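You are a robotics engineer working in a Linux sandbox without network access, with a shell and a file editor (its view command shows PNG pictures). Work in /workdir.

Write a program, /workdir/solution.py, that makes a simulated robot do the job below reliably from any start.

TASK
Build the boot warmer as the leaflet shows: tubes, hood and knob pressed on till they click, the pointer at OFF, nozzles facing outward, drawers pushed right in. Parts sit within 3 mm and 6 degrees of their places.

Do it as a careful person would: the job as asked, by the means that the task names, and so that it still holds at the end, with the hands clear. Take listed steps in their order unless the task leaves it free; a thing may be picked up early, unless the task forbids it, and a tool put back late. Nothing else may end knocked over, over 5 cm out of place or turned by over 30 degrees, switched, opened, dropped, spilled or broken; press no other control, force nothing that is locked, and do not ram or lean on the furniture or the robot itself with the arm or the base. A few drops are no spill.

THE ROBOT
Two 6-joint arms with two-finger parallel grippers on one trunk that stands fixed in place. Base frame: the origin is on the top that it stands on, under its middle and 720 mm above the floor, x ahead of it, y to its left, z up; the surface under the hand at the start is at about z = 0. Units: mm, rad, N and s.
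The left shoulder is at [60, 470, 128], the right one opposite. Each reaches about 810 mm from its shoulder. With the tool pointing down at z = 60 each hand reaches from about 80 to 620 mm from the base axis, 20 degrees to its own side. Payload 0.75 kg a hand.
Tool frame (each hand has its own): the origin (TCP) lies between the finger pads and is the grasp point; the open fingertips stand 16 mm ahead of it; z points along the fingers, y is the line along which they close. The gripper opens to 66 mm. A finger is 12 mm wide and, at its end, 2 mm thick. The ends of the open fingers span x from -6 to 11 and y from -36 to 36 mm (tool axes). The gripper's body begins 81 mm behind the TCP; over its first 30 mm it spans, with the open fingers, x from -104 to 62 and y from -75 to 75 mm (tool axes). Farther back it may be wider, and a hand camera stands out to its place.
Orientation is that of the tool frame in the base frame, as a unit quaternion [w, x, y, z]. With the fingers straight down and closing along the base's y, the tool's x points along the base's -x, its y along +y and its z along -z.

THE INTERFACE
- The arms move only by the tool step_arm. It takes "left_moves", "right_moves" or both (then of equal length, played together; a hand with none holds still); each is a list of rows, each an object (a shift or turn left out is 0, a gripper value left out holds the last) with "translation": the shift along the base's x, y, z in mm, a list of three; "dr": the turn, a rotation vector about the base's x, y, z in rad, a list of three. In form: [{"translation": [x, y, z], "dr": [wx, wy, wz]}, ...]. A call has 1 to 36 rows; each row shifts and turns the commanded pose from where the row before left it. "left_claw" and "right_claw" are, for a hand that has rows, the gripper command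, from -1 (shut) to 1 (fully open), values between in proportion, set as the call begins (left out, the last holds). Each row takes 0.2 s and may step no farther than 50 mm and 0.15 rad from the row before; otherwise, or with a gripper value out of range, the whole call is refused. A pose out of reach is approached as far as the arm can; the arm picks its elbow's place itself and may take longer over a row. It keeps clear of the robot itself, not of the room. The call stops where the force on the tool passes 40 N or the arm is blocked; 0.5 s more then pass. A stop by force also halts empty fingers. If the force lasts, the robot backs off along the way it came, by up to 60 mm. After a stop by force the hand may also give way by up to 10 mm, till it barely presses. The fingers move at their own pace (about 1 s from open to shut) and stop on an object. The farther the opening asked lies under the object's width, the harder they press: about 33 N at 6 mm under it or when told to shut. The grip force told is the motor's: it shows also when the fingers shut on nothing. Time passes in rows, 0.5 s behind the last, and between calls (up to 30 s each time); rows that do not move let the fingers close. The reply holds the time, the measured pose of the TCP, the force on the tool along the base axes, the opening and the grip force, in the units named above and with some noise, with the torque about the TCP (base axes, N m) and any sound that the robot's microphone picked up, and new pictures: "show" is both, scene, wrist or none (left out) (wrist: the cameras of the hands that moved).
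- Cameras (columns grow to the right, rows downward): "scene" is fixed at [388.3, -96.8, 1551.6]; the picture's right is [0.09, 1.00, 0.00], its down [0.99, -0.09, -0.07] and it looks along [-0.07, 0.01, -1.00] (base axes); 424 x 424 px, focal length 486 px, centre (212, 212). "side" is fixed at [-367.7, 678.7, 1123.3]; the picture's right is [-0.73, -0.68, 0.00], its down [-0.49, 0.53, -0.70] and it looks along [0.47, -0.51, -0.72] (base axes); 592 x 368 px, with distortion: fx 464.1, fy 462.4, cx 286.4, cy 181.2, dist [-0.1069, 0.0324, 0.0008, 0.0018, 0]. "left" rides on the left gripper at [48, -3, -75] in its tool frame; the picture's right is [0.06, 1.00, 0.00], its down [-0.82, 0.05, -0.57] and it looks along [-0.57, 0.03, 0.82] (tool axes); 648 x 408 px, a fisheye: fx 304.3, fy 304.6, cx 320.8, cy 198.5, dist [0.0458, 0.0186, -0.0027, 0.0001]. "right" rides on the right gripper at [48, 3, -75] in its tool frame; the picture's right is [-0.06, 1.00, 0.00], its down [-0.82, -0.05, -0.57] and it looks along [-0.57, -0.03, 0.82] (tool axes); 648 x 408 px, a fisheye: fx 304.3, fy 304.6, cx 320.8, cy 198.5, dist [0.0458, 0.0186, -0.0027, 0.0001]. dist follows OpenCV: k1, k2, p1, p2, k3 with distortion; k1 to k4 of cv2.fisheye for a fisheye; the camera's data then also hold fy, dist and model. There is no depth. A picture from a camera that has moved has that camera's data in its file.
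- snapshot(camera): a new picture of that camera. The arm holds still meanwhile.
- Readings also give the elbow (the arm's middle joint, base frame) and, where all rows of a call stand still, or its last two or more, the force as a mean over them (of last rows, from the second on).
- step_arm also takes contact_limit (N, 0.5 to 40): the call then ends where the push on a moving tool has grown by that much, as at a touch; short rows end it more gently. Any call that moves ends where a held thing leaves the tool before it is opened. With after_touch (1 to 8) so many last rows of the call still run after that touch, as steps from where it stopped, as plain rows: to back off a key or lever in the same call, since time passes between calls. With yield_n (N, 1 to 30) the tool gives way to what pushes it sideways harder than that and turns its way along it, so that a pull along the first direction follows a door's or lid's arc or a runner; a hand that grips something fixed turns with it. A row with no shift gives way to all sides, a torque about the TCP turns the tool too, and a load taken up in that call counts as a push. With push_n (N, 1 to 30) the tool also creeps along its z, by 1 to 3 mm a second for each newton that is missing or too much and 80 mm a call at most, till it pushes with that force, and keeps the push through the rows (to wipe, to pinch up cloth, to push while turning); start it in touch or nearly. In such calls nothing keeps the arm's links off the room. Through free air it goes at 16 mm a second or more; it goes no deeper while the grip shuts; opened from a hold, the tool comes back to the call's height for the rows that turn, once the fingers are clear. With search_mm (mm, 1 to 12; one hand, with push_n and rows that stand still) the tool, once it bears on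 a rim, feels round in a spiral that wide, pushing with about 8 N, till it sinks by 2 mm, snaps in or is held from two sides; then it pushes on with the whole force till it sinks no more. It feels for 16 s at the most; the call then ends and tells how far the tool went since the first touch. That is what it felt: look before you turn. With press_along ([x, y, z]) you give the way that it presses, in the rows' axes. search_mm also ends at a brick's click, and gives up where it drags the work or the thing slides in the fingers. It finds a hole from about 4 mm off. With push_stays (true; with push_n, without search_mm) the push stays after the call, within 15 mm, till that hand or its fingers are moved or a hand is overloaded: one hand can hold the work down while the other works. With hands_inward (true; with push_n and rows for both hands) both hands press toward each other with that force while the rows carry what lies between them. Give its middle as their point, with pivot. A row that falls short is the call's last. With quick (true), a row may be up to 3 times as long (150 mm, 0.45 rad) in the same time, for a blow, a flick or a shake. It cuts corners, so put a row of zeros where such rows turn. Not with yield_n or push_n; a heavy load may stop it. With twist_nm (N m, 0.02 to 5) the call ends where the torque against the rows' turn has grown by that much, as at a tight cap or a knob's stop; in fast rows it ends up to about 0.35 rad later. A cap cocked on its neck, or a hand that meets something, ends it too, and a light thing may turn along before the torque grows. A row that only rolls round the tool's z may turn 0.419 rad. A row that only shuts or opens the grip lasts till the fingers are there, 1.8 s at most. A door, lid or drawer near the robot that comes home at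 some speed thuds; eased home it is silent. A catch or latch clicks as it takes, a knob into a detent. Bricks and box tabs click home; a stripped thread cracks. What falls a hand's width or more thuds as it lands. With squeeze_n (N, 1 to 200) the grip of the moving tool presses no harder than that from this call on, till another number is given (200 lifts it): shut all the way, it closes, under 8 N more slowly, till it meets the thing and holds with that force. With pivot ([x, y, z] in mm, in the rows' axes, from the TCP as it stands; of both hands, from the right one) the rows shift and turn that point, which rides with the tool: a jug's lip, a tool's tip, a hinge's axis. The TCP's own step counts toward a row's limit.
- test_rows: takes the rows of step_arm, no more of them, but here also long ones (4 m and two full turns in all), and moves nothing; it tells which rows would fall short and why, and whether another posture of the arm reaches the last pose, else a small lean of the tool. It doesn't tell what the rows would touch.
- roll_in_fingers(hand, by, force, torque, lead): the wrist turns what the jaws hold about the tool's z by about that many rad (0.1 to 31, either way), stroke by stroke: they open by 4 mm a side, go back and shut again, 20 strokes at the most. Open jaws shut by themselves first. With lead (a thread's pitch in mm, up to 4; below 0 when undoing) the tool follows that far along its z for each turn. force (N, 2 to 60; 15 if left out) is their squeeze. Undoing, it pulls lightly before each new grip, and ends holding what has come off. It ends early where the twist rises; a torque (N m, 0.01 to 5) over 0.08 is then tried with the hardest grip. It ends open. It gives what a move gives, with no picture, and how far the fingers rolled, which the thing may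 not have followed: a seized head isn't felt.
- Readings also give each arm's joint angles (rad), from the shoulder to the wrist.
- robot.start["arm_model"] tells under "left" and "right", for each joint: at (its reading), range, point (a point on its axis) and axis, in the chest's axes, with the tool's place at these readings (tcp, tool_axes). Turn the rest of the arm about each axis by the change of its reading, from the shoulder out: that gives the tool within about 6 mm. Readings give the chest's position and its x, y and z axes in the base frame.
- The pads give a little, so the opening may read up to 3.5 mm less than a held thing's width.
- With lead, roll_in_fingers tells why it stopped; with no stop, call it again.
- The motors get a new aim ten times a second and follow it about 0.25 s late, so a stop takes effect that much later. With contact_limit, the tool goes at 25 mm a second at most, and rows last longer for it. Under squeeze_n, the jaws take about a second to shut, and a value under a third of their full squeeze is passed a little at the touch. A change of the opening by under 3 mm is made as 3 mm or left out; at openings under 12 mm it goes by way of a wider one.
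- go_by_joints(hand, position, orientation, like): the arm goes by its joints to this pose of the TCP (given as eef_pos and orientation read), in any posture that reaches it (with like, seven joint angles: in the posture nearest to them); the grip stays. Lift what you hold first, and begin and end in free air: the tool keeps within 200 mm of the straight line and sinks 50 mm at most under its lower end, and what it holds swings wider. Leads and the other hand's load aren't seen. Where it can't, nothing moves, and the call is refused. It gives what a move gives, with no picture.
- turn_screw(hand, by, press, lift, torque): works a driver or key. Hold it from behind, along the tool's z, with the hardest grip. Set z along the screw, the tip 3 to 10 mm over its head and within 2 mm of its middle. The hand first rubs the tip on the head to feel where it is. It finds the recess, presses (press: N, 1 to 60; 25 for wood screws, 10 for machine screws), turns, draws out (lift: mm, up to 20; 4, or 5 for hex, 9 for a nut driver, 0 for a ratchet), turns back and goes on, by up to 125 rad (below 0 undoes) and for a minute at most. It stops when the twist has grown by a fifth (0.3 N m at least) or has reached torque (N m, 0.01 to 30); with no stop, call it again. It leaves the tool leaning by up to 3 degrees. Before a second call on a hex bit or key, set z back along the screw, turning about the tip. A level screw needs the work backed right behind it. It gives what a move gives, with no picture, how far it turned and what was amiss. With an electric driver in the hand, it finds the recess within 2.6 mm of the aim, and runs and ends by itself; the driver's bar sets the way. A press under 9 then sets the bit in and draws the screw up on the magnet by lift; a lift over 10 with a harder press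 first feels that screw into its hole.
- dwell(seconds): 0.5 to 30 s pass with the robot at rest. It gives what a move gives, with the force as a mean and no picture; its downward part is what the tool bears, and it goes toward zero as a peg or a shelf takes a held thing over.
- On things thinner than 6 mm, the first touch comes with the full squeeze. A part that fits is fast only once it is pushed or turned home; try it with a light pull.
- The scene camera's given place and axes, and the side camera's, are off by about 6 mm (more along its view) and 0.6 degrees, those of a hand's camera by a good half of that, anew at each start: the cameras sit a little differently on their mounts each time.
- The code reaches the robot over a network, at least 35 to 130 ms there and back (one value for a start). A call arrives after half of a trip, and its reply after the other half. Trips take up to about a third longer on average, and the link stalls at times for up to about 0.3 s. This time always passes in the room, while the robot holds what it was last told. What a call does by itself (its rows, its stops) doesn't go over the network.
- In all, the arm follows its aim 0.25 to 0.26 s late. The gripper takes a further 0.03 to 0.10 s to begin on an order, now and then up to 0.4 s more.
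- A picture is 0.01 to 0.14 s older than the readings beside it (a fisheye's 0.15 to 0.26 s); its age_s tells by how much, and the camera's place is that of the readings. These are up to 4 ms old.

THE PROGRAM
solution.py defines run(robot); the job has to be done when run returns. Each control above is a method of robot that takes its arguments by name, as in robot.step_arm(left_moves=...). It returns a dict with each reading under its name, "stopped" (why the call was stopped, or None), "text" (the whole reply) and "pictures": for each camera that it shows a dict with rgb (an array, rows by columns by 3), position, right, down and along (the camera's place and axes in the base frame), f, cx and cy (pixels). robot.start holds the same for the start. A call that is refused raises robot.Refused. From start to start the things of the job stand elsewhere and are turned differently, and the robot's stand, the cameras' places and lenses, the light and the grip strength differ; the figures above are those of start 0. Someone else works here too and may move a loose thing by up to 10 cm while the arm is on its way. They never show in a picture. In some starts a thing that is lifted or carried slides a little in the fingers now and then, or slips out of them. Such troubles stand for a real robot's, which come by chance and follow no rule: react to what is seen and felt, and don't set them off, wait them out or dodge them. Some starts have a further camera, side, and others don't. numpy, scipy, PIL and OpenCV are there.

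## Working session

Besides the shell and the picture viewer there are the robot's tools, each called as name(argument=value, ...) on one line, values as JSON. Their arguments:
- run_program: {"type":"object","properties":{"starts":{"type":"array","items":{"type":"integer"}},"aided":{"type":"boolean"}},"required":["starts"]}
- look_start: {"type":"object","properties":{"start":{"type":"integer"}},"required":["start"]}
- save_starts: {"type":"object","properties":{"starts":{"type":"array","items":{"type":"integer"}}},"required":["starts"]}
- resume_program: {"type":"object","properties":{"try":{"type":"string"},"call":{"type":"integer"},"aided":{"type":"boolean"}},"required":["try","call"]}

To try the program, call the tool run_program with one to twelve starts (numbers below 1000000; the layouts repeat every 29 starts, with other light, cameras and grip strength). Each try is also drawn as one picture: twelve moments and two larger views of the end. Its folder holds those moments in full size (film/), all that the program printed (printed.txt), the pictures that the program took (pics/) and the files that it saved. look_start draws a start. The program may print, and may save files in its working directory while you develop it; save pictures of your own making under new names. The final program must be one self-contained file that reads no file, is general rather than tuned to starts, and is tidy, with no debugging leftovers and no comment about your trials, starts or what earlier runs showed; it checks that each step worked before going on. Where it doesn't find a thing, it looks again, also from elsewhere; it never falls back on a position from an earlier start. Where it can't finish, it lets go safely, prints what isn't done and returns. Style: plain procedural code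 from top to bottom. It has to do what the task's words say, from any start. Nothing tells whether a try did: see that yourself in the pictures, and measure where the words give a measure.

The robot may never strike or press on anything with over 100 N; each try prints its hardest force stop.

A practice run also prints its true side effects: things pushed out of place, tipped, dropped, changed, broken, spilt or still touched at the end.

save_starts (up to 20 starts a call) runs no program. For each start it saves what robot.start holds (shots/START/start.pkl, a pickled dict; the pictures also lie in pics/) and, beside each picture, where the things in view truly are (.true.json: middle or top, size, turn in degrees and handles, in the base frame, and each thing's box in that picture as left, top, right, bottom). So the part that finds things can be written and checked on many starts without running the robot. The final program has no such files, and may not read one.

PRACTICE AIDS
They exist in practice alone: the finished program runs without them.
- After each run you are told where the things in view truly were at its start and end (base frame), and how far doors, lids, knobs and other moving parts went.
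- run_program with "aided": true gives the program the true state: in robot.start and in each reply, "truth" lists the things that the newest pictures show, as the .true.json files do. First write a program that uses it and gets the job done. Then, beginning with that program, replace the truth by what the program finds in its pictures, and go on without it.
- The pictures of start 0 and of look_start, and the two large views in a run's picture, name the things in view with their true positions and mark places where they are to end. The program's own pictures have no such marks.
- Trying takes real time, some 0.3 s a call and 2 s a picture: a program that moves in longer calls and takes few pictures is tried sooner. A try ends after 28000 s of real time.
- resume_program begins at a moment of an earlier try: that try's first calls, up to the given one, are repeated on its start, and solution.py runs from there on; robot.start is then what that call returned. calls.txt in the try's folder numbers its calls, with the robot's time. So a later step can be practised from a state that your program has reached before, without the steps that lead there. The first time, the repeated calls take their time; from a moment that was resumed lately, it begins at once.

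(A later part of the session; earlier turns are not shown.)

```bash
cd /workdir; wc -l src/*.py dev/*.py; ls runs | tail -30; cat src/10_geom.py src/50_motion.py
```

```text
   136 src/10_geom.py
    90 src/20_mesh.py
   182 src/30_vision.py
    33 src/35_hand.py
   157 src/40_things.py
   238 src/50_motion.py
   179 src/60_calibrate.py
   266 src/65_find.py
   182 src/70_plan.py
   228 src/80_handle.py
    50 src/90_main.py
    68 dev/ba1.py
    26 dev/ba2.py
    32 dev/ba3.py
    18 dev/cal24.py
    22 dev/data.py
    46 dev/dims.py
    31 dev/e1.py
    33 dev/e2.py
    49 dev/e3.py
    42 dev/e4.py
    97 dev/e5.py
    17 dev/e6.py
    11 dev/e7.py
     7 dev/ed.py
    38 dev/fitdims.py
    44 dev/fitfix.py
    26 dev/fitparts.py
    59 dev/kin.py
    28 dev/km1.py
    16 dev/km2.py
    19 dev/lib.py
    62 dev/logged.py
    21 dev/maps.py
    25 dev/run.py
    27 dev/vis0.py
  2605 total
011_start9
012_start1
012_start12
012_start13
012_start14
012_start15
012_start16
012_start17
012_start18
012_start19
012_start4
012_start6
012_start7
013_start16
013_start18
013_start20
013_start21
013_start22
013_start23
013_start24
013_start25
013_start26
013_start27
013_start28
014_start8
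014_start9
015_start11
015_start24
015_start8
015_start9
"""Builds the boot warmer with two arms and their hand cameras.

All places are kept in the frame of the work board: its origin lies on the table under the middle of
the base, x points away from the robot and y to the left. Each arm is first calibrated against that
frame. Parts are found and measured by fitting their shapes to the edges in the pictures.
Units are mm, rad, N and s; a pose is a 4 x 4 matrix.
"""
import cv2
import numpy as np
from scipy.sparse.csgraph import dijkstra
from scipy.spatial import ConvexHull, cKDTree
from scipy.spatial.transform import Rotation

X, Y, Z = np.eye(3)
DEG = np.pi / 180
SIDE = {"left": 1, "right": -1}
OTHER = {"left": "right", "right": "left"}


class Record:
    """A bundle of named values."""

    def __init__(self, **values):
        vars(self).update(values)


# ---------------------------------------------------------------- poses

def rot(vector):
    return cv2.Rodrigues(np.array(vector, float))[0]


def rotvec(R):
    return Rotation.from_matrix(R).as_rotvec()


def norm(v):
    return np.sqrt(np.einsum("...i,...i", v, v))


def unit(v):
    return v / (norm(v)[..., None] + 1e-12)


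def pose(place=(0, 0, 0), turn=(0, 0, 0)):
    T = np.eye(4)
    T[:3, :3] = rot(turn)
    T[:3, 3] = place
    return T


def frame(place, z, y):
    """The pose whose z axis is z and whose y axis lies nearest to y."""
    z = unit(z)
    y = unit(y - z * (z @ y))
    T = pose(place)
    T[:3, :3] = np.column_stack([np.cross(y, z), y, z])
    return T


invert = np.linalg.inv


def apply(T, points):
    return np.asarray(points) @ T[..., :3, :3].swapaxes(-1, -2) + (T[:3, 3] if T.ndim == 2 else T[..., None, :3, 3])


def twist(six):
    return pose(six[3:], six[:3])


def untwist(T):
    return np.r_[rotvec(T[:3, :3]), T[:3, 3]]


def angle(a, b):
    return np.arccos(np.clip(unit(a) @ unit(b), -1, 1))


def grid(*axes):
    return np.stack(np.meshgrid(*axes, indexing="ij"), -1).reshape(-1, len(axes))


# ---------------------------------------------------------------- the arms

UPPER_ARM, ELBOW_SET, FOREARM, HAND = 300.0, 59.55, 300.0, 199.8
JOINT_LOW = np.array([-2.4, -1.7, 0.62, -2.9, 0.25, -2.95])
JOINT_HIGH = np.array([2.4, 1.15, 2.95, 2.9, 2.12, 2.95])
JOINT_SLACK = np.array([2.2, 10.5, 5.5, 3, 2.5, 2.5]) / 1000
JOINT_STIFFNESS = np.array([130, 400, 250, 60, 110, 30])


def about(axis, angles):
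    """Poses turned by these angles about the x, y or z axis (0, 1 or 2)."""
    T = np.tile(np.eye(4), np.shape(angles) + (1, 1))
    i, j = (axis + 1) % 3, (axis + 2) % 3
    T[..., i, i] = T[..., j, j] = np.cos(angles)
    T[..., j, i], T[..., i, j] = np.sin(angles), -np.sin(angles)
    return T


def links(q):
    """Poses of the elbow, the wrist and the tool for the joint angles q, seen from the shoulder."""
    elbow = about(2, q[..., 0]) @ about(1, q[..., 1]) @ pose([ELBOW_SET, 0, UPPER_ARM]) @ about(1, q[..., 2])
    wrist = elbow @ pose(FOREARM * Z) @ about(2, q[..., 3]) @ about(1, q[..., 4])
    return elbow, wrist, wrist @ about(2, q[..., 5]) @ pose(HAND * Z)


def joints_for(T):
    """Joint angles for tool poses seen from the shoulder; out of reach, the elbow comes out straight."""
    x, y, z = np.moveaxis(T[..., :3, 3] - HAND * T[..., :3, 2], -1, 0)
    upper, bend = np.hypot(ELBOW_SET, UPPER_ARM), np.arctan2(ELBOW_SET, UPPER_ARM)
    fold = np.arccos(np.clip((x * x + y * y + z * z - upper ** 2 - FOREARM ** 2) / (2 * upper * FOREARM), -1, 1))
    waist, elbow = np.arctan2(y, x), fold + bend
    shoulder = np.arctan2(np.hypot(x, y), z) - np.arctan2(FOREARM * np.sin(fold), upper + FOREARM * np.cos(fold)) - bend
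    M = about(1, -shoulder - elbow) @ about(2, -waist) @ T
    return np.stack([waist, shoulder, elbow, np.arctan2(M[..., 1, 2], M[..., 0, 2]),
                     np.arccos(np.clip(M[..., 2, 2], -1, 1)), np.arctan2(M[..., 2, 1], -M[..., 2, 0])], -1)


def shoulder_of(hand):
    return pose([60, 470 * SIDE[hand], 128])


def read_tool(reply, hand):
    w, x, y, z = reply[hand + "_orientation"]
    return pose(reply[hand + "_eef_pos"], Rotation.from_quat([x, y, z, w]).as_rotvec())


def read_joints(reply, hand):
    """The six joint angles, signed alike for both arms and refined by the finer reading of the tool's place."""
    q = np.array(reply[hand + "_joint angles"])[[0, 1, 3, 4, 5, 6]]
    q[[0, 3, 5]] *= -SIDE[hand]
    miss = np.array(reply[hand + "_eef_pos"]) - (shoulder_of(hand) @ links(q)[2])[:3, 3]
    slopes = (links(q + np.eye(6) * 1e-3)[2] - links(q)[2])[:, :3, 3].T
    return q + 1e-3 * slopes.T @ np.linalg.solve(slopes @ slopes.T + 0.01 * np.eye(3), miss)


# ---------------------------------------------------------------- keeping clear

BENCH_END, LEAFLET_FOOT = 615.0, 168.0
HALVES = {"left": np.array([[-340, -50], [230, 630]]), "right": np.array([[-340, -630], [230, 50]])}


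def prism_gap(out, above):
    return np.hypot(np.maximum(out, 0), np.maximum(above, 0)) + np.minimum(np.maximum(out, above), 0)


def support_gap(work, points):
    """How far points lie from the table, the board with its holders, and the base."""
    x, y, z = np.moveaxis(apply(invert(work.board).astype(points.dtype), points), -1, 0)
    gaps = [z, prism_gap(np.maximum(np.abs(x) - 145, np.abs(y) - 420), z - BOARD_TOP),
            prism_gap(np.abs(np.hypot(x - 78, np.abs(np.abs(y) - 255) - 40) - 15.6) - 2.5, z - HOLDER_TOP),
            prism_gap(np.abs(np.hypot(np.abs(x - 67.5) - 37.5, np.abs(y) - 385) - 16.3) - 2.5, z - HOLDER_TOP)]
    x, y, z = np.moveaxis(apply(invert(work.base).astype(points.dtype), points), -1, 0)
    gaps += [prism_gap(np.hypot(np.maximum(np.abs(x) - 65, 0), np.maximum(np.abs(y) - 115, 0)) - 15, z - BASE_TOP),
             prism_gap(np.maximum(np.abs(x - 22) - 36, np.abs(y) - 25.5), z - WELL_TOP),
             prism_gap(np.hypot(x - SPINDLE[0], y) - 3, z - 90)]
    return np.minimum.reduce(gaps)


def leaflet_gap(points):
    return np.maximum(0.81 * (LEAFLET_FOOT - points[..., 0]) + 0.59 * points[..., 2], points[..., 2] - 280)


def room_gap(work, points, leeway=0):
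    """How far points lie from the leaflets (given some leeway), the cloth between them, the wall, and the robot's mast and feet."""
    x, y, z = np.moveaxis(points, -1, 0)
    gaps = [leaflet_gap(points) + leeway, prism_gap(np.maximum(195 - x, np.abs(y) - 100), z - 50) + leeway,
            y + BENCH_END, np.hypot(x - work.mast[0], y - work.mast[1]) - 60]
    for arm in work.arms.values():
        out = np.hypot(x - arm.stand[0, 3], y - arm.stand[1, 3])
        gaps += [prism_gap(out - 104, z - 20), prism_gap(out - 55, z - 170)]
    return np.minimum.reduce(gaps)


def part_cloud(work, but=()):
    """A search tree over the surfaces of the parts that lie or stand somewhere, with each point's normal and part."""
    parts = [part for part in work.parts if part not in but]
    tree = cKDTree(np.vstack([[[0, 0, -1000.0]], *[apply(part.T, part.kind.points) for part in parts]]), balanced_tree=False)
    normals = np.vstack([Z, *[part.kind.normals @ part.T[:3, :3].T for part in parts]])
    owners = np.repeat(np.array([None, *parts], object), [1, *[len(part.kind.points) for part in parts]])
    return Record(tree=tree, normals=normals, owners=owners)


def nearest(cloud, points, reach):
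    """For each point, the distance and the number of the cloud's nearest point; 100 and 0 where none is within reach."""
    distances, numbers = np.full(points.shape[:-1], 100.0), np.zeros(points.shape[:-1], int)
    low = points[..., 2] < cloud.tree.maxes[2] + reach
    distances[low], numbers[low] = cloud.tree.query(points[low], distance_upper_bound=reach)
    return np.minimum(distances, 100), numbers % cloud.tree.n


def gaps(work, arm, qs, opening, cloud, load=np.zeros((0, 3))):
    """For each posture: the least room toward fixed things; and for each point of the arm: its room toward the nearest part, and that part."""
    elbow, wrist, tool = (arm.stand @ T for T in links(qs + arm.offsets))
    groups = [(hand_points(opening), tool, 0), (BODY_POINTS, tool, 7), (load, tool, 0),
              (FOREARM_POINTS, elbow, 42), (WRIST_POINTS, wrist, 45), ([-ELBOW_SET * X], elbow @ about(1, -qs[:, 2]), 48)]
    points = np.concatenate([apply(T, group) for group, T, _ in groups], 1)
    radii = np.concatenate([np.full(len(group), radius) for group, _, radius in groups])
    loose, numbers = np.concatenate([nearest(cloud, points[:, radii < 10], 28), nearest(cloud, points[:, radii > 10], 70)], 2)
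    points = points.astype(np.float32)
    fixed = np.minimum.reduce([support_gap(work, points), room_gap(work, points, 16 * (radii == 0)), points[..., 2] - work.unseen_height]) - radii
    as_read = apply(links(qs)[2], np.vstack([groups[0][0], groups[1][0]]))
    guarded = prism_gap(np.hypot(as_read[..., 0], as_read[..., 1]) - 113, as_read[..., 2] + 43)
    return np.minimum(fixed.min(1), guarded.min(1)), loose - radii, cloud.owners[numbers.astype(int)]


# ---------------------------------------------------------------- moving

class Trouble(Exception):
    """A step did not work."""


class NoWay(Trouble):
    """The arm has no free way to where it should go, and has not moved."""


def tool_pose(arm, q=None):
    return arm.stand @ links((arm.q if q is None else q) + arm.offsets)[2]


def solve(arm, T):
    return joints_for(invert(arm.stand) @ T) - arm.offsets


def strain(qs):
    """The cost of postures: it grows toward the joints' limits and is infinite beyond them."""
    room = np.minimum(qs - JOINT_LOW, JOINT_HIGH - qs)
    return np.where(room.min(-1) > 0, (ramp(room, 0.4, 0) ** 2) @ [1, 1, 1.5, 1, 1.5, 1], np.inf)


def take_readings(work, reply):
    for arm in work.arms.values():
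        arm.q, arm.opening = read_joints(reply, arm.hand), reply[arm.hand + "_opening"]
        arm.force = np.array(reply[arm.hand + "_ft_force"])


def step(work, arm, rows, opening=None, **options):
    if opening is not None:
        options[arm.hand + "_claw"] = float(np.clip(opening / 33 - 1, -1, 1))
    reply = work.robot.step_arm(**{arm.hand + "_moves": rows}, **options)
    take_readings(work, reply)
    work.clicks += any(line.startswith("heard") and "snap" in line for line in reply["text"].splitlines())
    if reply["stopped"]:
        arm.lead = np.zeros(6)
        raise Trouble(reply["stopped"])
    return reply


def steer(work, arm, postures, pace=1.0, picture=False, touching=False, **options):
    """Goes through postures on straight lines in joint space, leading each joint by what its friction holds back.

    arm.lead is how far the command lies ahead of the joints. In free air, any more of it than friction explains is sag.
    """
    most_lead = np.inf if touching else JOINT_SLACK
    path = [arm.q]
    for q in postures:
        tools = links(np.linspace(path[-1], q, 21))[2]
        turns = Rotation.from_matrix(tools[1:, :3, :3] @ tools[:-1, :3, :3].swapaxes(1, 2)).magnitude()
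        effort = np.maximum(np.maximum(norm(np.diff(tools[:, :3, 3], axis=0)) / 34, turns / 0.115), np.abs(q - path[-1]).max() / 4)
        run = np.r_[0, np.cumsum(effort + 1e-9)] / pace
        shares = np.interp(np.linspace(0, run[-1], int(run[-1]) + 2)[1:], run, np.linspace(0, 1, 21))
        path += list(path[-1] + shares[:, None] * (q - path[-1]))
    for first in range(0, len(path) - 1, 34):
        piece, lead = path[first:first + 35], np.clip(arm.lead, -JOINT_SLACK, JOINT_SLACK) * (not touching)
        commands = [piece[0]]
        for before, after in zip(piece, piece[1:]):
            lead = np.where(np.abs(after - before) > 0.0012, np.sign(after - before) * JOINT_SLACK, lead)
            commands.append(after + lead - arm.lead)
        tools, start = links(np.array(commands))[2], arm.q
        rows = [{"translation": (b[:3, 3] - a[:3, 3]).tolist(), "dr": rotvec(b[:3, :3] @ a[:3, :3].T).tolist()}
                for a, b in zip(tools, tools[1:])]
        if picture and first + 34 >= len(path) - 1:
            rows, options["show"] = rows + [{}, {}], "wrist"
        reply = step(work, arm, rows, **options)
        arm.lead = np.clip(arm.lead + commands[-1] - commands[0] - (arm.q - start), -most_lead, most_lead)
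    return reply


def glide(work, arm, T, pace=0.5, **options):
    """Takes the tool to the pose T on a straight line."""
    now = tool_pose(arm)
    shift, turn = T[:3, 3] - now[:3, 3], rotvec(now[:3, :3].T @ T[:3, :3])
    shares = np.linspace(0, 1, int(max(norm(shift) / (33 * pace), norm(turn) / (0.11 * pace))) + 2)[1:]
    postures = solve(arm, np.array([pose(shift * share) @ now @ pose(turn=turn * share) for share in shares]))
    if np.abs(np.diff([arm.q, *postures], axis=0)).max() > 0.6 or (postures[:, 2] < 0.35).any():
        raise NoWay("the arm cannot go straight there")
    return steer(work, arm, postures, **options)


def settle(work, arm, T, point=np.zeros(3), within=(1, 1, 1), tries=6):
    """Corrects the tool's pose until a point that rides with it is this near its aim, along the board's axes."""
    for _ in range(tries):
        now = tool_pose(arm)
        miss = norm((apply(now, point) - apply(T, point)) / within)
        if miss < 1 and norm(rotvec(now[:3, :3] @ T[:3, :3].T)) < 0.015:
            return True
        glide(work, arm, T)
    return False


def rest_posture(arm, roll):
    """The arm drawn up over its own end of the bench."""
    return np.array([-0.3 * SIDE[arm.hand], -0.15, 1.25, 0, 1.7, roll])


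def route(work, arm, goal, opening, load=np.zeros((0, 3)), but=()):
    """Postures on a short, free way to the posture goal, or None."""
    cloud = part_cloud(work, but)

    def room(qs):
        fixed, loose, _ = gaps(work, arm, qs, opening, cloud, load)
        return np.minimum(fixed, loose.min(1))

    def length(a, b):
        return np.abs((a - b) * [500, 500, 400, 200, 250, 130]).sum(-1)

    def needed(qs):
        return np.minimum(np.minimum(ends[0] + climb * length(qs, arm.q), ends[1] + climb * length(qs, goal)) - 2, 10 + 100 * climb)

    def search(vias):
        vias = vias[strain(vias) < np.inf]
        stops = np.vstack([arm.q, goal, vias[room(vias) > needed(vias)]])
        lengths, checked = length(stops[:, None], stops) + 60, np.eye(len(stops), dtype=bool)
        for _ in range(150):
            before = dijkstra(lengths, indices=1, return_predecessors=True)[1]
            if before[0] < 0:
                break
            way = [0]
            while way[-1] != 1:
                way.append(before[way[-1]])
            for i, j in zip(way, way[1:]):
                qs = np.linspace(stops[i], stops[j], int(lengths[i, j] / 28) + 4)[1:-1]
                if not checked[i, j] and any((room(qs[k::4]) < needed(qs[k::4])).any() for k in (2, 0, 1, 3)):
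                    lengths[i, j] = lengths[j, i] = 0
                    break
                checked[i, j] = checked[j, i] = True
            else:
                return stops[way[1:]]
        return None

    ends, near, far = room(np.array([arm.q, goal])), [], []
    if ends[1] < -5 or (goal < JOINT_LOW - 0.09).any() or (goal > JOINT_HIGH + 0.09).any():
        return None
    for q in (arm.q, goal):
        tool = tool_pose(arm, q)
        inward = unit(tool[:3, 3] * [-1, -1, 0])
        shifts = [45 * Z, 100 * Z, 170 * Z, -50 * tool[:3, 2], 60 * Z - 70 * tool[:3, 2], 150 * Z - 90 * tool[:3, 2], 90 * (Z + inward)]
        near += [via for via in solve(arm, np.array([pose(shift) @ tool for shift in shifts])) if np.abs(via - q).max() < 1.5]
        far += [np.r_[q[0], -0.5, 1.5, q[3:]], np.r_[q[0], -0.1, 1.2, q[3:]], np.r_[q[0], -0.1, 1.2, 0, 1.5, q[5]]]
        far += [rest_posture(arm, q[5]), np.r_[-0.7 * SIDE[arm.hand], -0.1, 1.2, q[3:]]]
    vias = np.array(near + far)
    for more, climb in ((0, 0.1), (20, 0.04), (50, 0.01)):
        others = np.vstack([[arm.q, goal] * 4, vias])[work.dice.integers(len(vias) + 8, size=more)]
        way = search(np.vstack([vias, others + work.dice.normal([0, -0.1, 0, 0, 0, 0], 0.2, (more, 6))]))
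        if way is not None:
            return way
    return None


def travel(work, arm, goal, opening=None, **options):
    """Takes the arm, with what it holds, through free air to the posture goal."""
    load = apply(arm.held.in_hand, arm.held.kind.few) if arm.held else np.zeros((0, 3))
    way = route(work, arm, goal, max(arm.opening, opening or 0), load, [arm.held])
    if way is None:
        raise NoWay("no free way")
    return steer(work, arm, way, opening=opening, **options)


def press(work, arm, force):
    """Leads the joints by as much as makes the tool press with this force; with none, the arm bears on nothing."""
    slopes = (tool_pose(arm, arm.q + 1e-3 * np.eye(6)) - tool_pose(arm))[:, :3] @ [*PINCH, 1]
    steer(work, arm, [arm.q + slopes @ force / JOINT_STIFFNESS], touching=True)
```

```bash
cd /workdir; cat src/80_handle.py src/90_main.py dev/logged.py
```

```text
# ---------------------------------------------------------------- handling the parts

SLIPS = [pose(PINCH) @ slip @ pose(-PINCH) for slip in
         (pose(), pose(turn=0.2 * Y), pose(turn=-0.2 * Y), pose(5 * Z), pose(-5 * Z), pose(5 * X), pose(-5 * X))]
PECKS = sorted(grid(*[1.5 * np.arange(-2, 3)] * 2), key=lambda offset: norm(offset * [1, 1.1]))[:21]


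def is_holding(arm):
    return arm.held is not None and arm.opening > 0.6 * arm.held.width


def sight_held(arm, view):
    """Measures how the held part lies in the fingers."""
    part, fits = arm.held, []
    if not is_holding(arm):
        raise Trouble(f"the {part.kind.name} has slipped out")
    for slip in SLIPS:
        T = view.tool @ slip @ part.in_hand
        fits.append(fit(part.kind.model, T, [view], [0.02, 0.04, 0.02, 1, 0.6, 1], (8, 5, 3, 2, 1.5), view.tool @ pose(PINCH)))
    found = likeliest(fits, 0.06)
    note("   held", "%.2f" % found.met, [int(found.gain) for found in fits], six(pose(-PINCH) @ invert(view.tool) @ found.T @ invert(part.in_hand) @ pose(PINCH)), "open", arm.opening, off(part.kind, found.T))  #D
    keep(view, part.kind, found.T)  #D
    if found.met > 0.22:
        part.in_hand = invert(view.tool) @ found.T
    part.T = view.tool @ part.in_hand


def sight_support(work, views, place):
    """Measures the base or the board where a berth lies on it; returns the berth's pose as these views see it."""
    on_base = place.seat or place.T[2, 3] > BASE_TOP - 10
    if not (on_base or place.holder):
        return place.T
    built = [part for part in work.parts if part.seat and part.kind in TUBES]
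    skins = [(apply(part.seat.T, rings), paints) for part in built for rings, paints in part.kind.model.skins]
    model, before = (shape(*BASE.skins, *skins), work.base) if on_base else (BOARD, work.board)
    covers = [(part.kind.model, part.T) for part in work.parts if part not in built and norm(part.T[:2, 3] - place.T[:2, 3]) < 260]
    found = fit(model, before, views, [0.006] * 3 + [3] * 3, (12, 8, 5, 3, 2, 1.5), pose(place.T[:3, 3]), covers + [(BASE, work.base)] * (not on_base))
    note("   support %.2f" % found.met, found.length, found.moved * [57, 57, 57, 1, 1, 1])  #D
    keep(views[-1], model, found.T)  #D
    if found.met < 0.3:
        return place.T
    level = pose([*found.T[:2, 3], 0], rotvec(found.T[:3, :3]) * Z)
    local, change = invert(before) @ place.T, level @ invert(before)
    place.T = level @ local
    if on_base:
        work.base = level
        for part in [part for part in work.parts if part.seat]:
            part.T = change @ part.T
    else:
        work.board = level
    return found.T @ local


def take(work, leg):
    """Grips a part; returns False, with the hand still open, if it lies elsewhere than the plan had it."""
    arm, part, views = leg.arm, leg.part, []
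    park(work, work.arms[OTHER[arm.hand]])
    tool, part.T = leg.start.tool, part.T @ leg.start.turn
    for back in (60, 28):
        if views:
            reply = glide(work, arm, tool @ pose(-back * Z), picture=True)
        else:
            reply = travel(work, arm, solve(arm, tool @ pose(-back * Z)), leg.start.opening, picture=True)
        views.append(look(arm, reply))
        found = measure(work, part.kind, part.T, views, part, rough=False)
        if found.met < 0.5:
            found = likeliest([found, measure(work, part.kind, part.T, views, part)], 0.06)
        note("   seen %.2f" % found.met, six(pose(-apply(part.T, part.kind.middle)) @ found.T @ invert(part.T) @ pose(apply(part.T, part.kind.middle))), off(part.kind, found.T))  #D
        keep(views[-1], part.kind, found.T)  #D
        if found.met < 0.3:
            raise Trouble(f"the {part.kind.name} is not where it was")
        part.T = found.T
        tool = part.T @ part.kind.grips[leg.grip]
        change = untwist(invert(leg.start.tool) @ tool)
        if norm(change[3:]) > 7 or norm(change[:3]) > 0.2:
            return False
    settle(work, arm, tool @ pose(-10 * Z), PINCH, (1.5, 1.5, 2), 3)
    if not settle(work, arm, tool, PINCH, (1.2, 1.2, 1.2), 4) and norm(tool_pose(arm)[:3, 3] - tool[:3, 3]) > 4:
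        raise Trouble(f"the fingers do not get round the {part.kind.name}")
    part.in_hand, part.width = invert(tool_pose(arm)) @ part.T, part.kind.widths[leg.grip]
    note("   at", six(invert(tool) @ tool_pose(arm)), arm.force)  #D
    step(work, arm, [{}] * 7, 0)
    note("   shut", arm.opening, part.width, arm.force)  #D
    if abs(arm.opening + 1 - part.width) > 4.5:
        raise Trouble(f"the grip on the {part.kind.name} is wrong")
    arm.held = part
    return True


def lift(work, arm):
    """Raises the held part, at first in short steps that end if it sticks."""
    tool = tool_pose(arm)
    for height in (6, 12, 20):
        glide(work, arm, pose(height * Z) @ tool, 0.2)
        if arm.force[2] < -16:
            raise Trouble(f"the {arm.held.kind.name} is stuck")
    sight_held(arm, look(arm, glide(work, arm, pose(LIFT) @ tool, picture=True)))


def distance_to(arm, T, outward):
    """How far the held part still has to go to the pose T."""
    point = apply(invert(arm.held.in_hand), PINCH)
    return (apply(tool_pose(arm), PINCH) - apply(T, point)) @ outward


def feed(work, arm, T, outward, firmly):
    """Moves the held part on toward the pose T, and a little beyond, in short steps until it meets this force."""
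    aim, free = distance_to(arm, T, outward), min(arm.force @ outward, 2)
    while aim > -9:
        aim -= 3 if outward[2] < 0.5 and (aim < 9 or aim > 60) else 5
        glide(work, arm, pose(aim * outward) @ T @ invert(arm.held.in_hand), 0.2, touching=True)
        lag = distance_to(arm, T, outward) - aim
        note("      feed %.1f lag %.1f" % (aim, lag), (tool_pose(arm) @ arm.held.in_hand - T)[:3, 3], arm.force)  #D
        if lag > 7 or (arm.force @ outward - free > firmly and lag > 1):
            break


def push_home(work, arm, T, place):
    """Pushes the held part into a berth from its mouth; returns whether it has got there."""
    outward, clicks = unit(place.out), work.clicks
    upright, has_to_click, fitting = outward[2] > 0.5, place.seat and place.seat.clicks, place.seat or place.holder
    forces = (12, 19, 26, 32, 32) if has_to_click else (12, 14, 16) if upright else (7, 8, 8)
    feed(work, arm, T, outward, 7 if upright else 6)
    for count, force in enumerate(forces if fitting else ()):
        left = distance_to(arm, T, outward)
        if (work.clicks > clicks if has_to_click else left < 2) or (count and left > norm(place.out) - 4):
            break
        press(work, arm, -force * outward)
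        note("      press", force, (tool_pose(arm) @ arm.held.in_hand - T)[:3, 3], arm.force, six(tool_pose(arm) @ arm.held.in_hand @ invert(T))[:3])  #D
        if 2 < distance_to(arm, T, outward) < left - 1.5 and work.clicks == clicks:
            feed(work, arm, T, outward, 7)
    press(work, arm, np.zeros(3))
    note("      eased", (tool_pose(arm) @ arm.held.in_hand - T)[:3, 3], arm.force)  #D
    return work.clicks > clicks if has_to_click else distance_to(arm, T, outward) < (4.5 if fitting else np.inf)


def put(work, arm, place, turn):
    """Brings the held part to a berth; where it strikes the rim, it tries again a little to one side."""
    part, outward, views = arm.held, unit(place.out), []
    across = frame(np.zeros(3), outward, X)[:3, :2]
    heights = apply(place.T @ turn, part.kind.hull) @ outward
    tip = part.kind.hull[heights < heights.min() + 1.5].mean(0)
    reply = travel(work, arm, solve(arm, pose(place.way + 55 * Z * (1 - outward[2])) @ place.T @ turn @ invert(part.in_hand)), picture=True)
    for attempt, offset in enumerate([np.zeros(2), *PECKS]):
        views.append(look(arm, reply))
        sight_held(arm, views[-1])
        T = pose(across @ offset) @ sight_support(work, views[:1] + views[1:][-1:], place) @ turn
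        mouth = pose(place.out + 5 * outward) @ T @ invert(part.in_hand)
        if attempt:
            settle(work, arm, mouth, apply(part.in_hand, tip), 0.5 + 1.5 * np.abs(outward))
            note("   mouth", offset, apply(tool_pose(arm) @ part.in_hand, tip) - apply(T, tip), arm.force)  #D
            if push_home(work, arm, T, place):
                part.T = tool_pose(arm) @ part.in_hand
                return
            draw_back(work, arm, T, place)
        elif outward[2] < 0.5:
            glide(work, arm, pose(17 * outward) @ mouth)
        reply = glide(work, arm, pose(4 * outward) @ mouth, picture=True)
    raise Trouble(f"the {part.kind.name} does not go in")


def draw_back(work, arm, T, place):
    """Takes the held part out of a berth that it has entered."""
    outward = unit(place.out)
    for aim in np.arange(distance_to(arm, T, outward) + 6, norm(place.out) + 6, 6):
        glide(work, arm, pose(aim * outward) @ T @ invert(arm.held.in_hand), 0.2, touching=True)
        if arm.force @ outward < -16:
            raise Trouble(f"the {arm.held.kind.name} is stuck")


def let_go(work, arm, opening):
    """Opens the fingers and draws them back; returns the pictures taken on the way."""
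    press(work, arm, np.zeros(3))
    arm.held = None
    step(work, arm, [{}] * 5, opening)
    tool = tool_pose(arm)
    glide(work, arm, tool @ pose(-12 * Z), 0.2)
    return [look(arm, glide(work, arm, tool @ pose(-back * Z), picture=True)) for back in (30, 60)]


def misfit(work, part, views, place):
    """Measures a part that was put on a seat; returns how far it is off, in shares of what is allowed."""
    T = sight_support(work, views, place)
    found = measure(work, part.kind, part.T, views, part, rough=False)
    part.T = found.T
    shift = norm(apply(found.T, part.kind.middle) - apply(T, part.kind.middle))
    note("   placed %.2f" % found.met, apply(found.T, part.kind.middle) - apply(T, part.kind.middle), "turn %.1f" % (turn_between(part.kind, found.T, T) / DEG), off(part.kind, found.T))  #D
    keep(views[-1], part.kind, found.T)  #D
    return max(shift / 3, turn_between(part.kind, found.T, T) / (6 * DEG))


def carry(work, leg):
    """Carries out one leg of a plan."""
    arm, part, place = leg.arm, leg.part, leg.end.place
    if not take(work, leg):
        return
    lift(work, arm)
    put(work, arm, place, leg.end.turn)
    views = let_go(work, arm, leg.end.opening)
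    if place.seat:
        part.seat, place.seat.part = place.seat, part
        misfit(work, part, views, place)
    else:
        found = measure(work, part.kind, part.T, views, part)
        note("   left %.2f" % found.met, off(part.kind, found.T))  #D
        part.T = found.T
        if found.met < 0.4:
            review(work, around(part.T[:3, 3], 130), 6)


def recover(work, leg):
    """Gets the hand free after a leg has failed, and looks where the parts now are."""
    arm, part = leg.arm, leg.part
    end = leg.end if arm.held else leg.start
    work.failures.append((arm.hand, apply(end.place.T, part.kind.middle), end.tool))
    lost_at = tool_pose(arm)[:3, 3]
    if is_holding(arm):
        put(work, arm, berth(leg.start.place.T, SPIGOT * Z), leg.start.turn)
        let_go(work, arm, leg.start.opening)
    else:
        arm.held = None
        step(work, arm, [{}] * 5, leg.start.opening)
        glide(work, arm, pose(40 * Z) @ tool_pose(arm) @ pose(-20 * Z))
    for place in (leg.start.place.T[:3, 3], lost_at):
        if part.kind not in review(work, around(place, 150), 7) and norm((lost_at - place)[:2]) < 100:
            break


# ---------------------------------------------------------------- the job

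def fill(work, seats):
    """Does one step of the leaflet."""
    kind = seats[0].kind
    for _ in range(4 + 3 * len(seats)):
        free = [seat for seat in seats if not seat.part]
        parts = [part for part in work.parts if part.kind is kind and not part.seat]
        if not free:
            return
        if not parts:
            search_bench(work, [kind])
            continue
        leg = choose(work, parts, free)
        note("== #%d t=%.0f" % (work.robot.n, work.robot.last["time"]), leg.part.kind.name, leg.arm.hand, "cost %.1f" % leg.cost, "grip", leg.grip, "from", apply(leg.part.T, leg.part.kind.middle), "to", "seat" if leg.end.place.seat else "holder" if leg.end.place.holder else "flat", leg.end.place.T[:3, 3])  #D
        checkpoint(work)  #D
        try:
            carry(work, leg)
        except Trouble as trouble:
            print(f"{leg.part.kind.name}: {trouble}; trying again")
            note("!! TROUBLE", trouble)  #D
            recover(work, leg)
    raise Trouble(f"the {kind.name} could not be fitted")


def run(robot):
    robot = Logged(robot)  #D
    steps = leaflet_steps()
    work = Record(robot=robot, arms={}, parts=[], seats=[seat for seats in steps for seat in seats], failures=[], clicks=0,
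                  board=np.eye(4), base=np.eye(4), unseen_height=175, dice=np.random.default_rng(0))
    robot.work = work  #D
    try:
        if not restore(work):  #D
            set_up(work)
            take_stock(work)
        for seats in steps:
            try:  #D
                fill(work, seats)
            except NoWay as trouble:  #D
                note("!! SKIP", trouble)  #D
        for arm in work.arms.values():
            park(work, arm)
    except Trouble as trouble:
        print(trouble)
        note("!! GAVE UP", trouble)  #D
    except Exception:  #D
        note("!! CRASH", traceback.format_exc())  #D
    finish(work)  #D


import pickle,time,traceback,os,glob
np.set_printoptions(precision=1,suppress=True,linewidth=200)
STATE={}
def note(*a):
    open('out.txt','a').write(' '.join(map(str,a))+'\n')
def six(T): return untwist(T)*[57.3,57.3,57.3,1,1,1]
def off(kind,T):
    r=STATE['robot']; ts=r.truth; w=r.work
    B=[t for t in r.truth0 if 'board' in t['name']]
    if not B: return ''
    c=apply(T,kind.middle)+[*B[0]['centre'][:2],0]
    ts=[t for t in ts if kind.name.split()[-1] in t['name'] and kind.name.split()[0] in t['name']]
    if not ts: return 'truth?'
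    t=min(ts,key=lambda t:norm(t['centre']-c)); return 'err%s yaw %.0f/%.0f tilt %.0f/%.0f'%(c-t['centre'],np.degrees(np.arctan2(T[1,0],T[0,0])),t['yaw'],np.degrees(np.arccos(np.clip(T[2,2],-1,1))),t['tilt'])
def keep(view,what,T):
    r=STATE['robot']; name=getattr(what,'name',None) or ('board' if what is BOARD else 'base')
    pickle.dump(dict(n=r.n,name=name,T=T,camera=view.camera,tool=view.tool,opening=view.opening,lens=view.lens,jpg=cv2.imencode('.png',np.clip(view.colour*170,0,255).astype(np.uint8))[1] if False else None,
        pic=r.pics,truth=r.truth,base=r.work.base,parts=[(p.kind.name,p.T) for p in r.work.parts]),open('keep.pkl','ab'))
KN={k.name:k for k,n in KINDS}
def checkpoint(work):
    d=dict(n=work.robot.n,time=work.robot.last['time'],arms={h:dict(vars(a),held=None) for h,a in work.arms.items()},parts=[(p.kind.name,p.T,p.met,work.seats.index(p.seat) if p.seat else None) for p in work.parts],
        rest={k:getattr(work,k) for k in ('board','base','mast','unseen_height','failures')},truth0=work.robot.truth0,q=[work.robot.last[h+'_eef_pos'] for h in SIDE])
    pickle.dump(d,open('check.pkl','ab'))
def loads(f):
    f=open(f,'rb')
    while True:
        try: yield pickle.load(f)
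        except EOFError: return
def restore(work):
    st=work.robot.start
    if st['time']<1: return False
    best=None
    for f in sorted(glob.glob('/workdir/runs/*/check.pkl')):
        for d in loads(f):
            e=abs(d['time']-st['time'])+np.abs(np.array(d['q'])-[st[h+'_eef_pos'] for h in SIDE]).sum()
            if best is None or e<=best[0]: best=e,d,f
    e,d,f=best; note('restored',f,d['n'],e)
    work.arms={h:Record(**a) for h,a in d['arms'].items()}; vars(work).update(d['rest']); work.robot.truth0=d['truth0']; work.robot.n=d['n']
    for n,T,met,k in d['parts']:
        p=Record(kind=KN[n],T=T,met=met,seat=None if k is None else work.seats[k]); work.parts.append(p)
        if p.seat: p.seat.part=p
    take_readings(work,st); return True
def finish(work):
    r=work.robot; note('END #%d t=%.0f cpu=%.0f'%(r.n,r.last['time'],time.process_time()),[s.kind.name for s in work.seats if not s.part])
    pickle.dump(r.log,open('log.pkl','wb'))
class Logged:
    def __init__(s,robot):
        s.robot=robot; s.start=robot.start; s.Refused=robot.Refused; s.log=[]; s.n=0; s.last=robot.start; s.pics=0; s.truth=s.truth0=robot.start.get('truth',[]); STATE['robot']=s
    def __getattr__(s,name):
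        def f(**k):
            r=getattr(s.robot,name)(**k); s.n+=1; r2=dict(r)
            if 'time' in r: s.last=r
            if r.get('pictures'): s.pics+=1; s.truth=r.get('truth',[])
            if not s.truth0 or not any('board' in t['name'] for t in s.truth0): s.truth0=s.truth
            r2['pictures']={c:dict(p,rgb=None) for c,p in r.get('pictures',{}).items()}
            s.log.append((name,k,r2))
            extra=[l for l in r['text'].split('\n') if not l.startswith(('left','right','time','chest','stop','hardest','taken','scene','side','pictures')) and l.strip()]
            if extra or r['stopped']: note('   #%d'%s.n,r['stopped'],str(extra)[:200])
            return r
        return f
```

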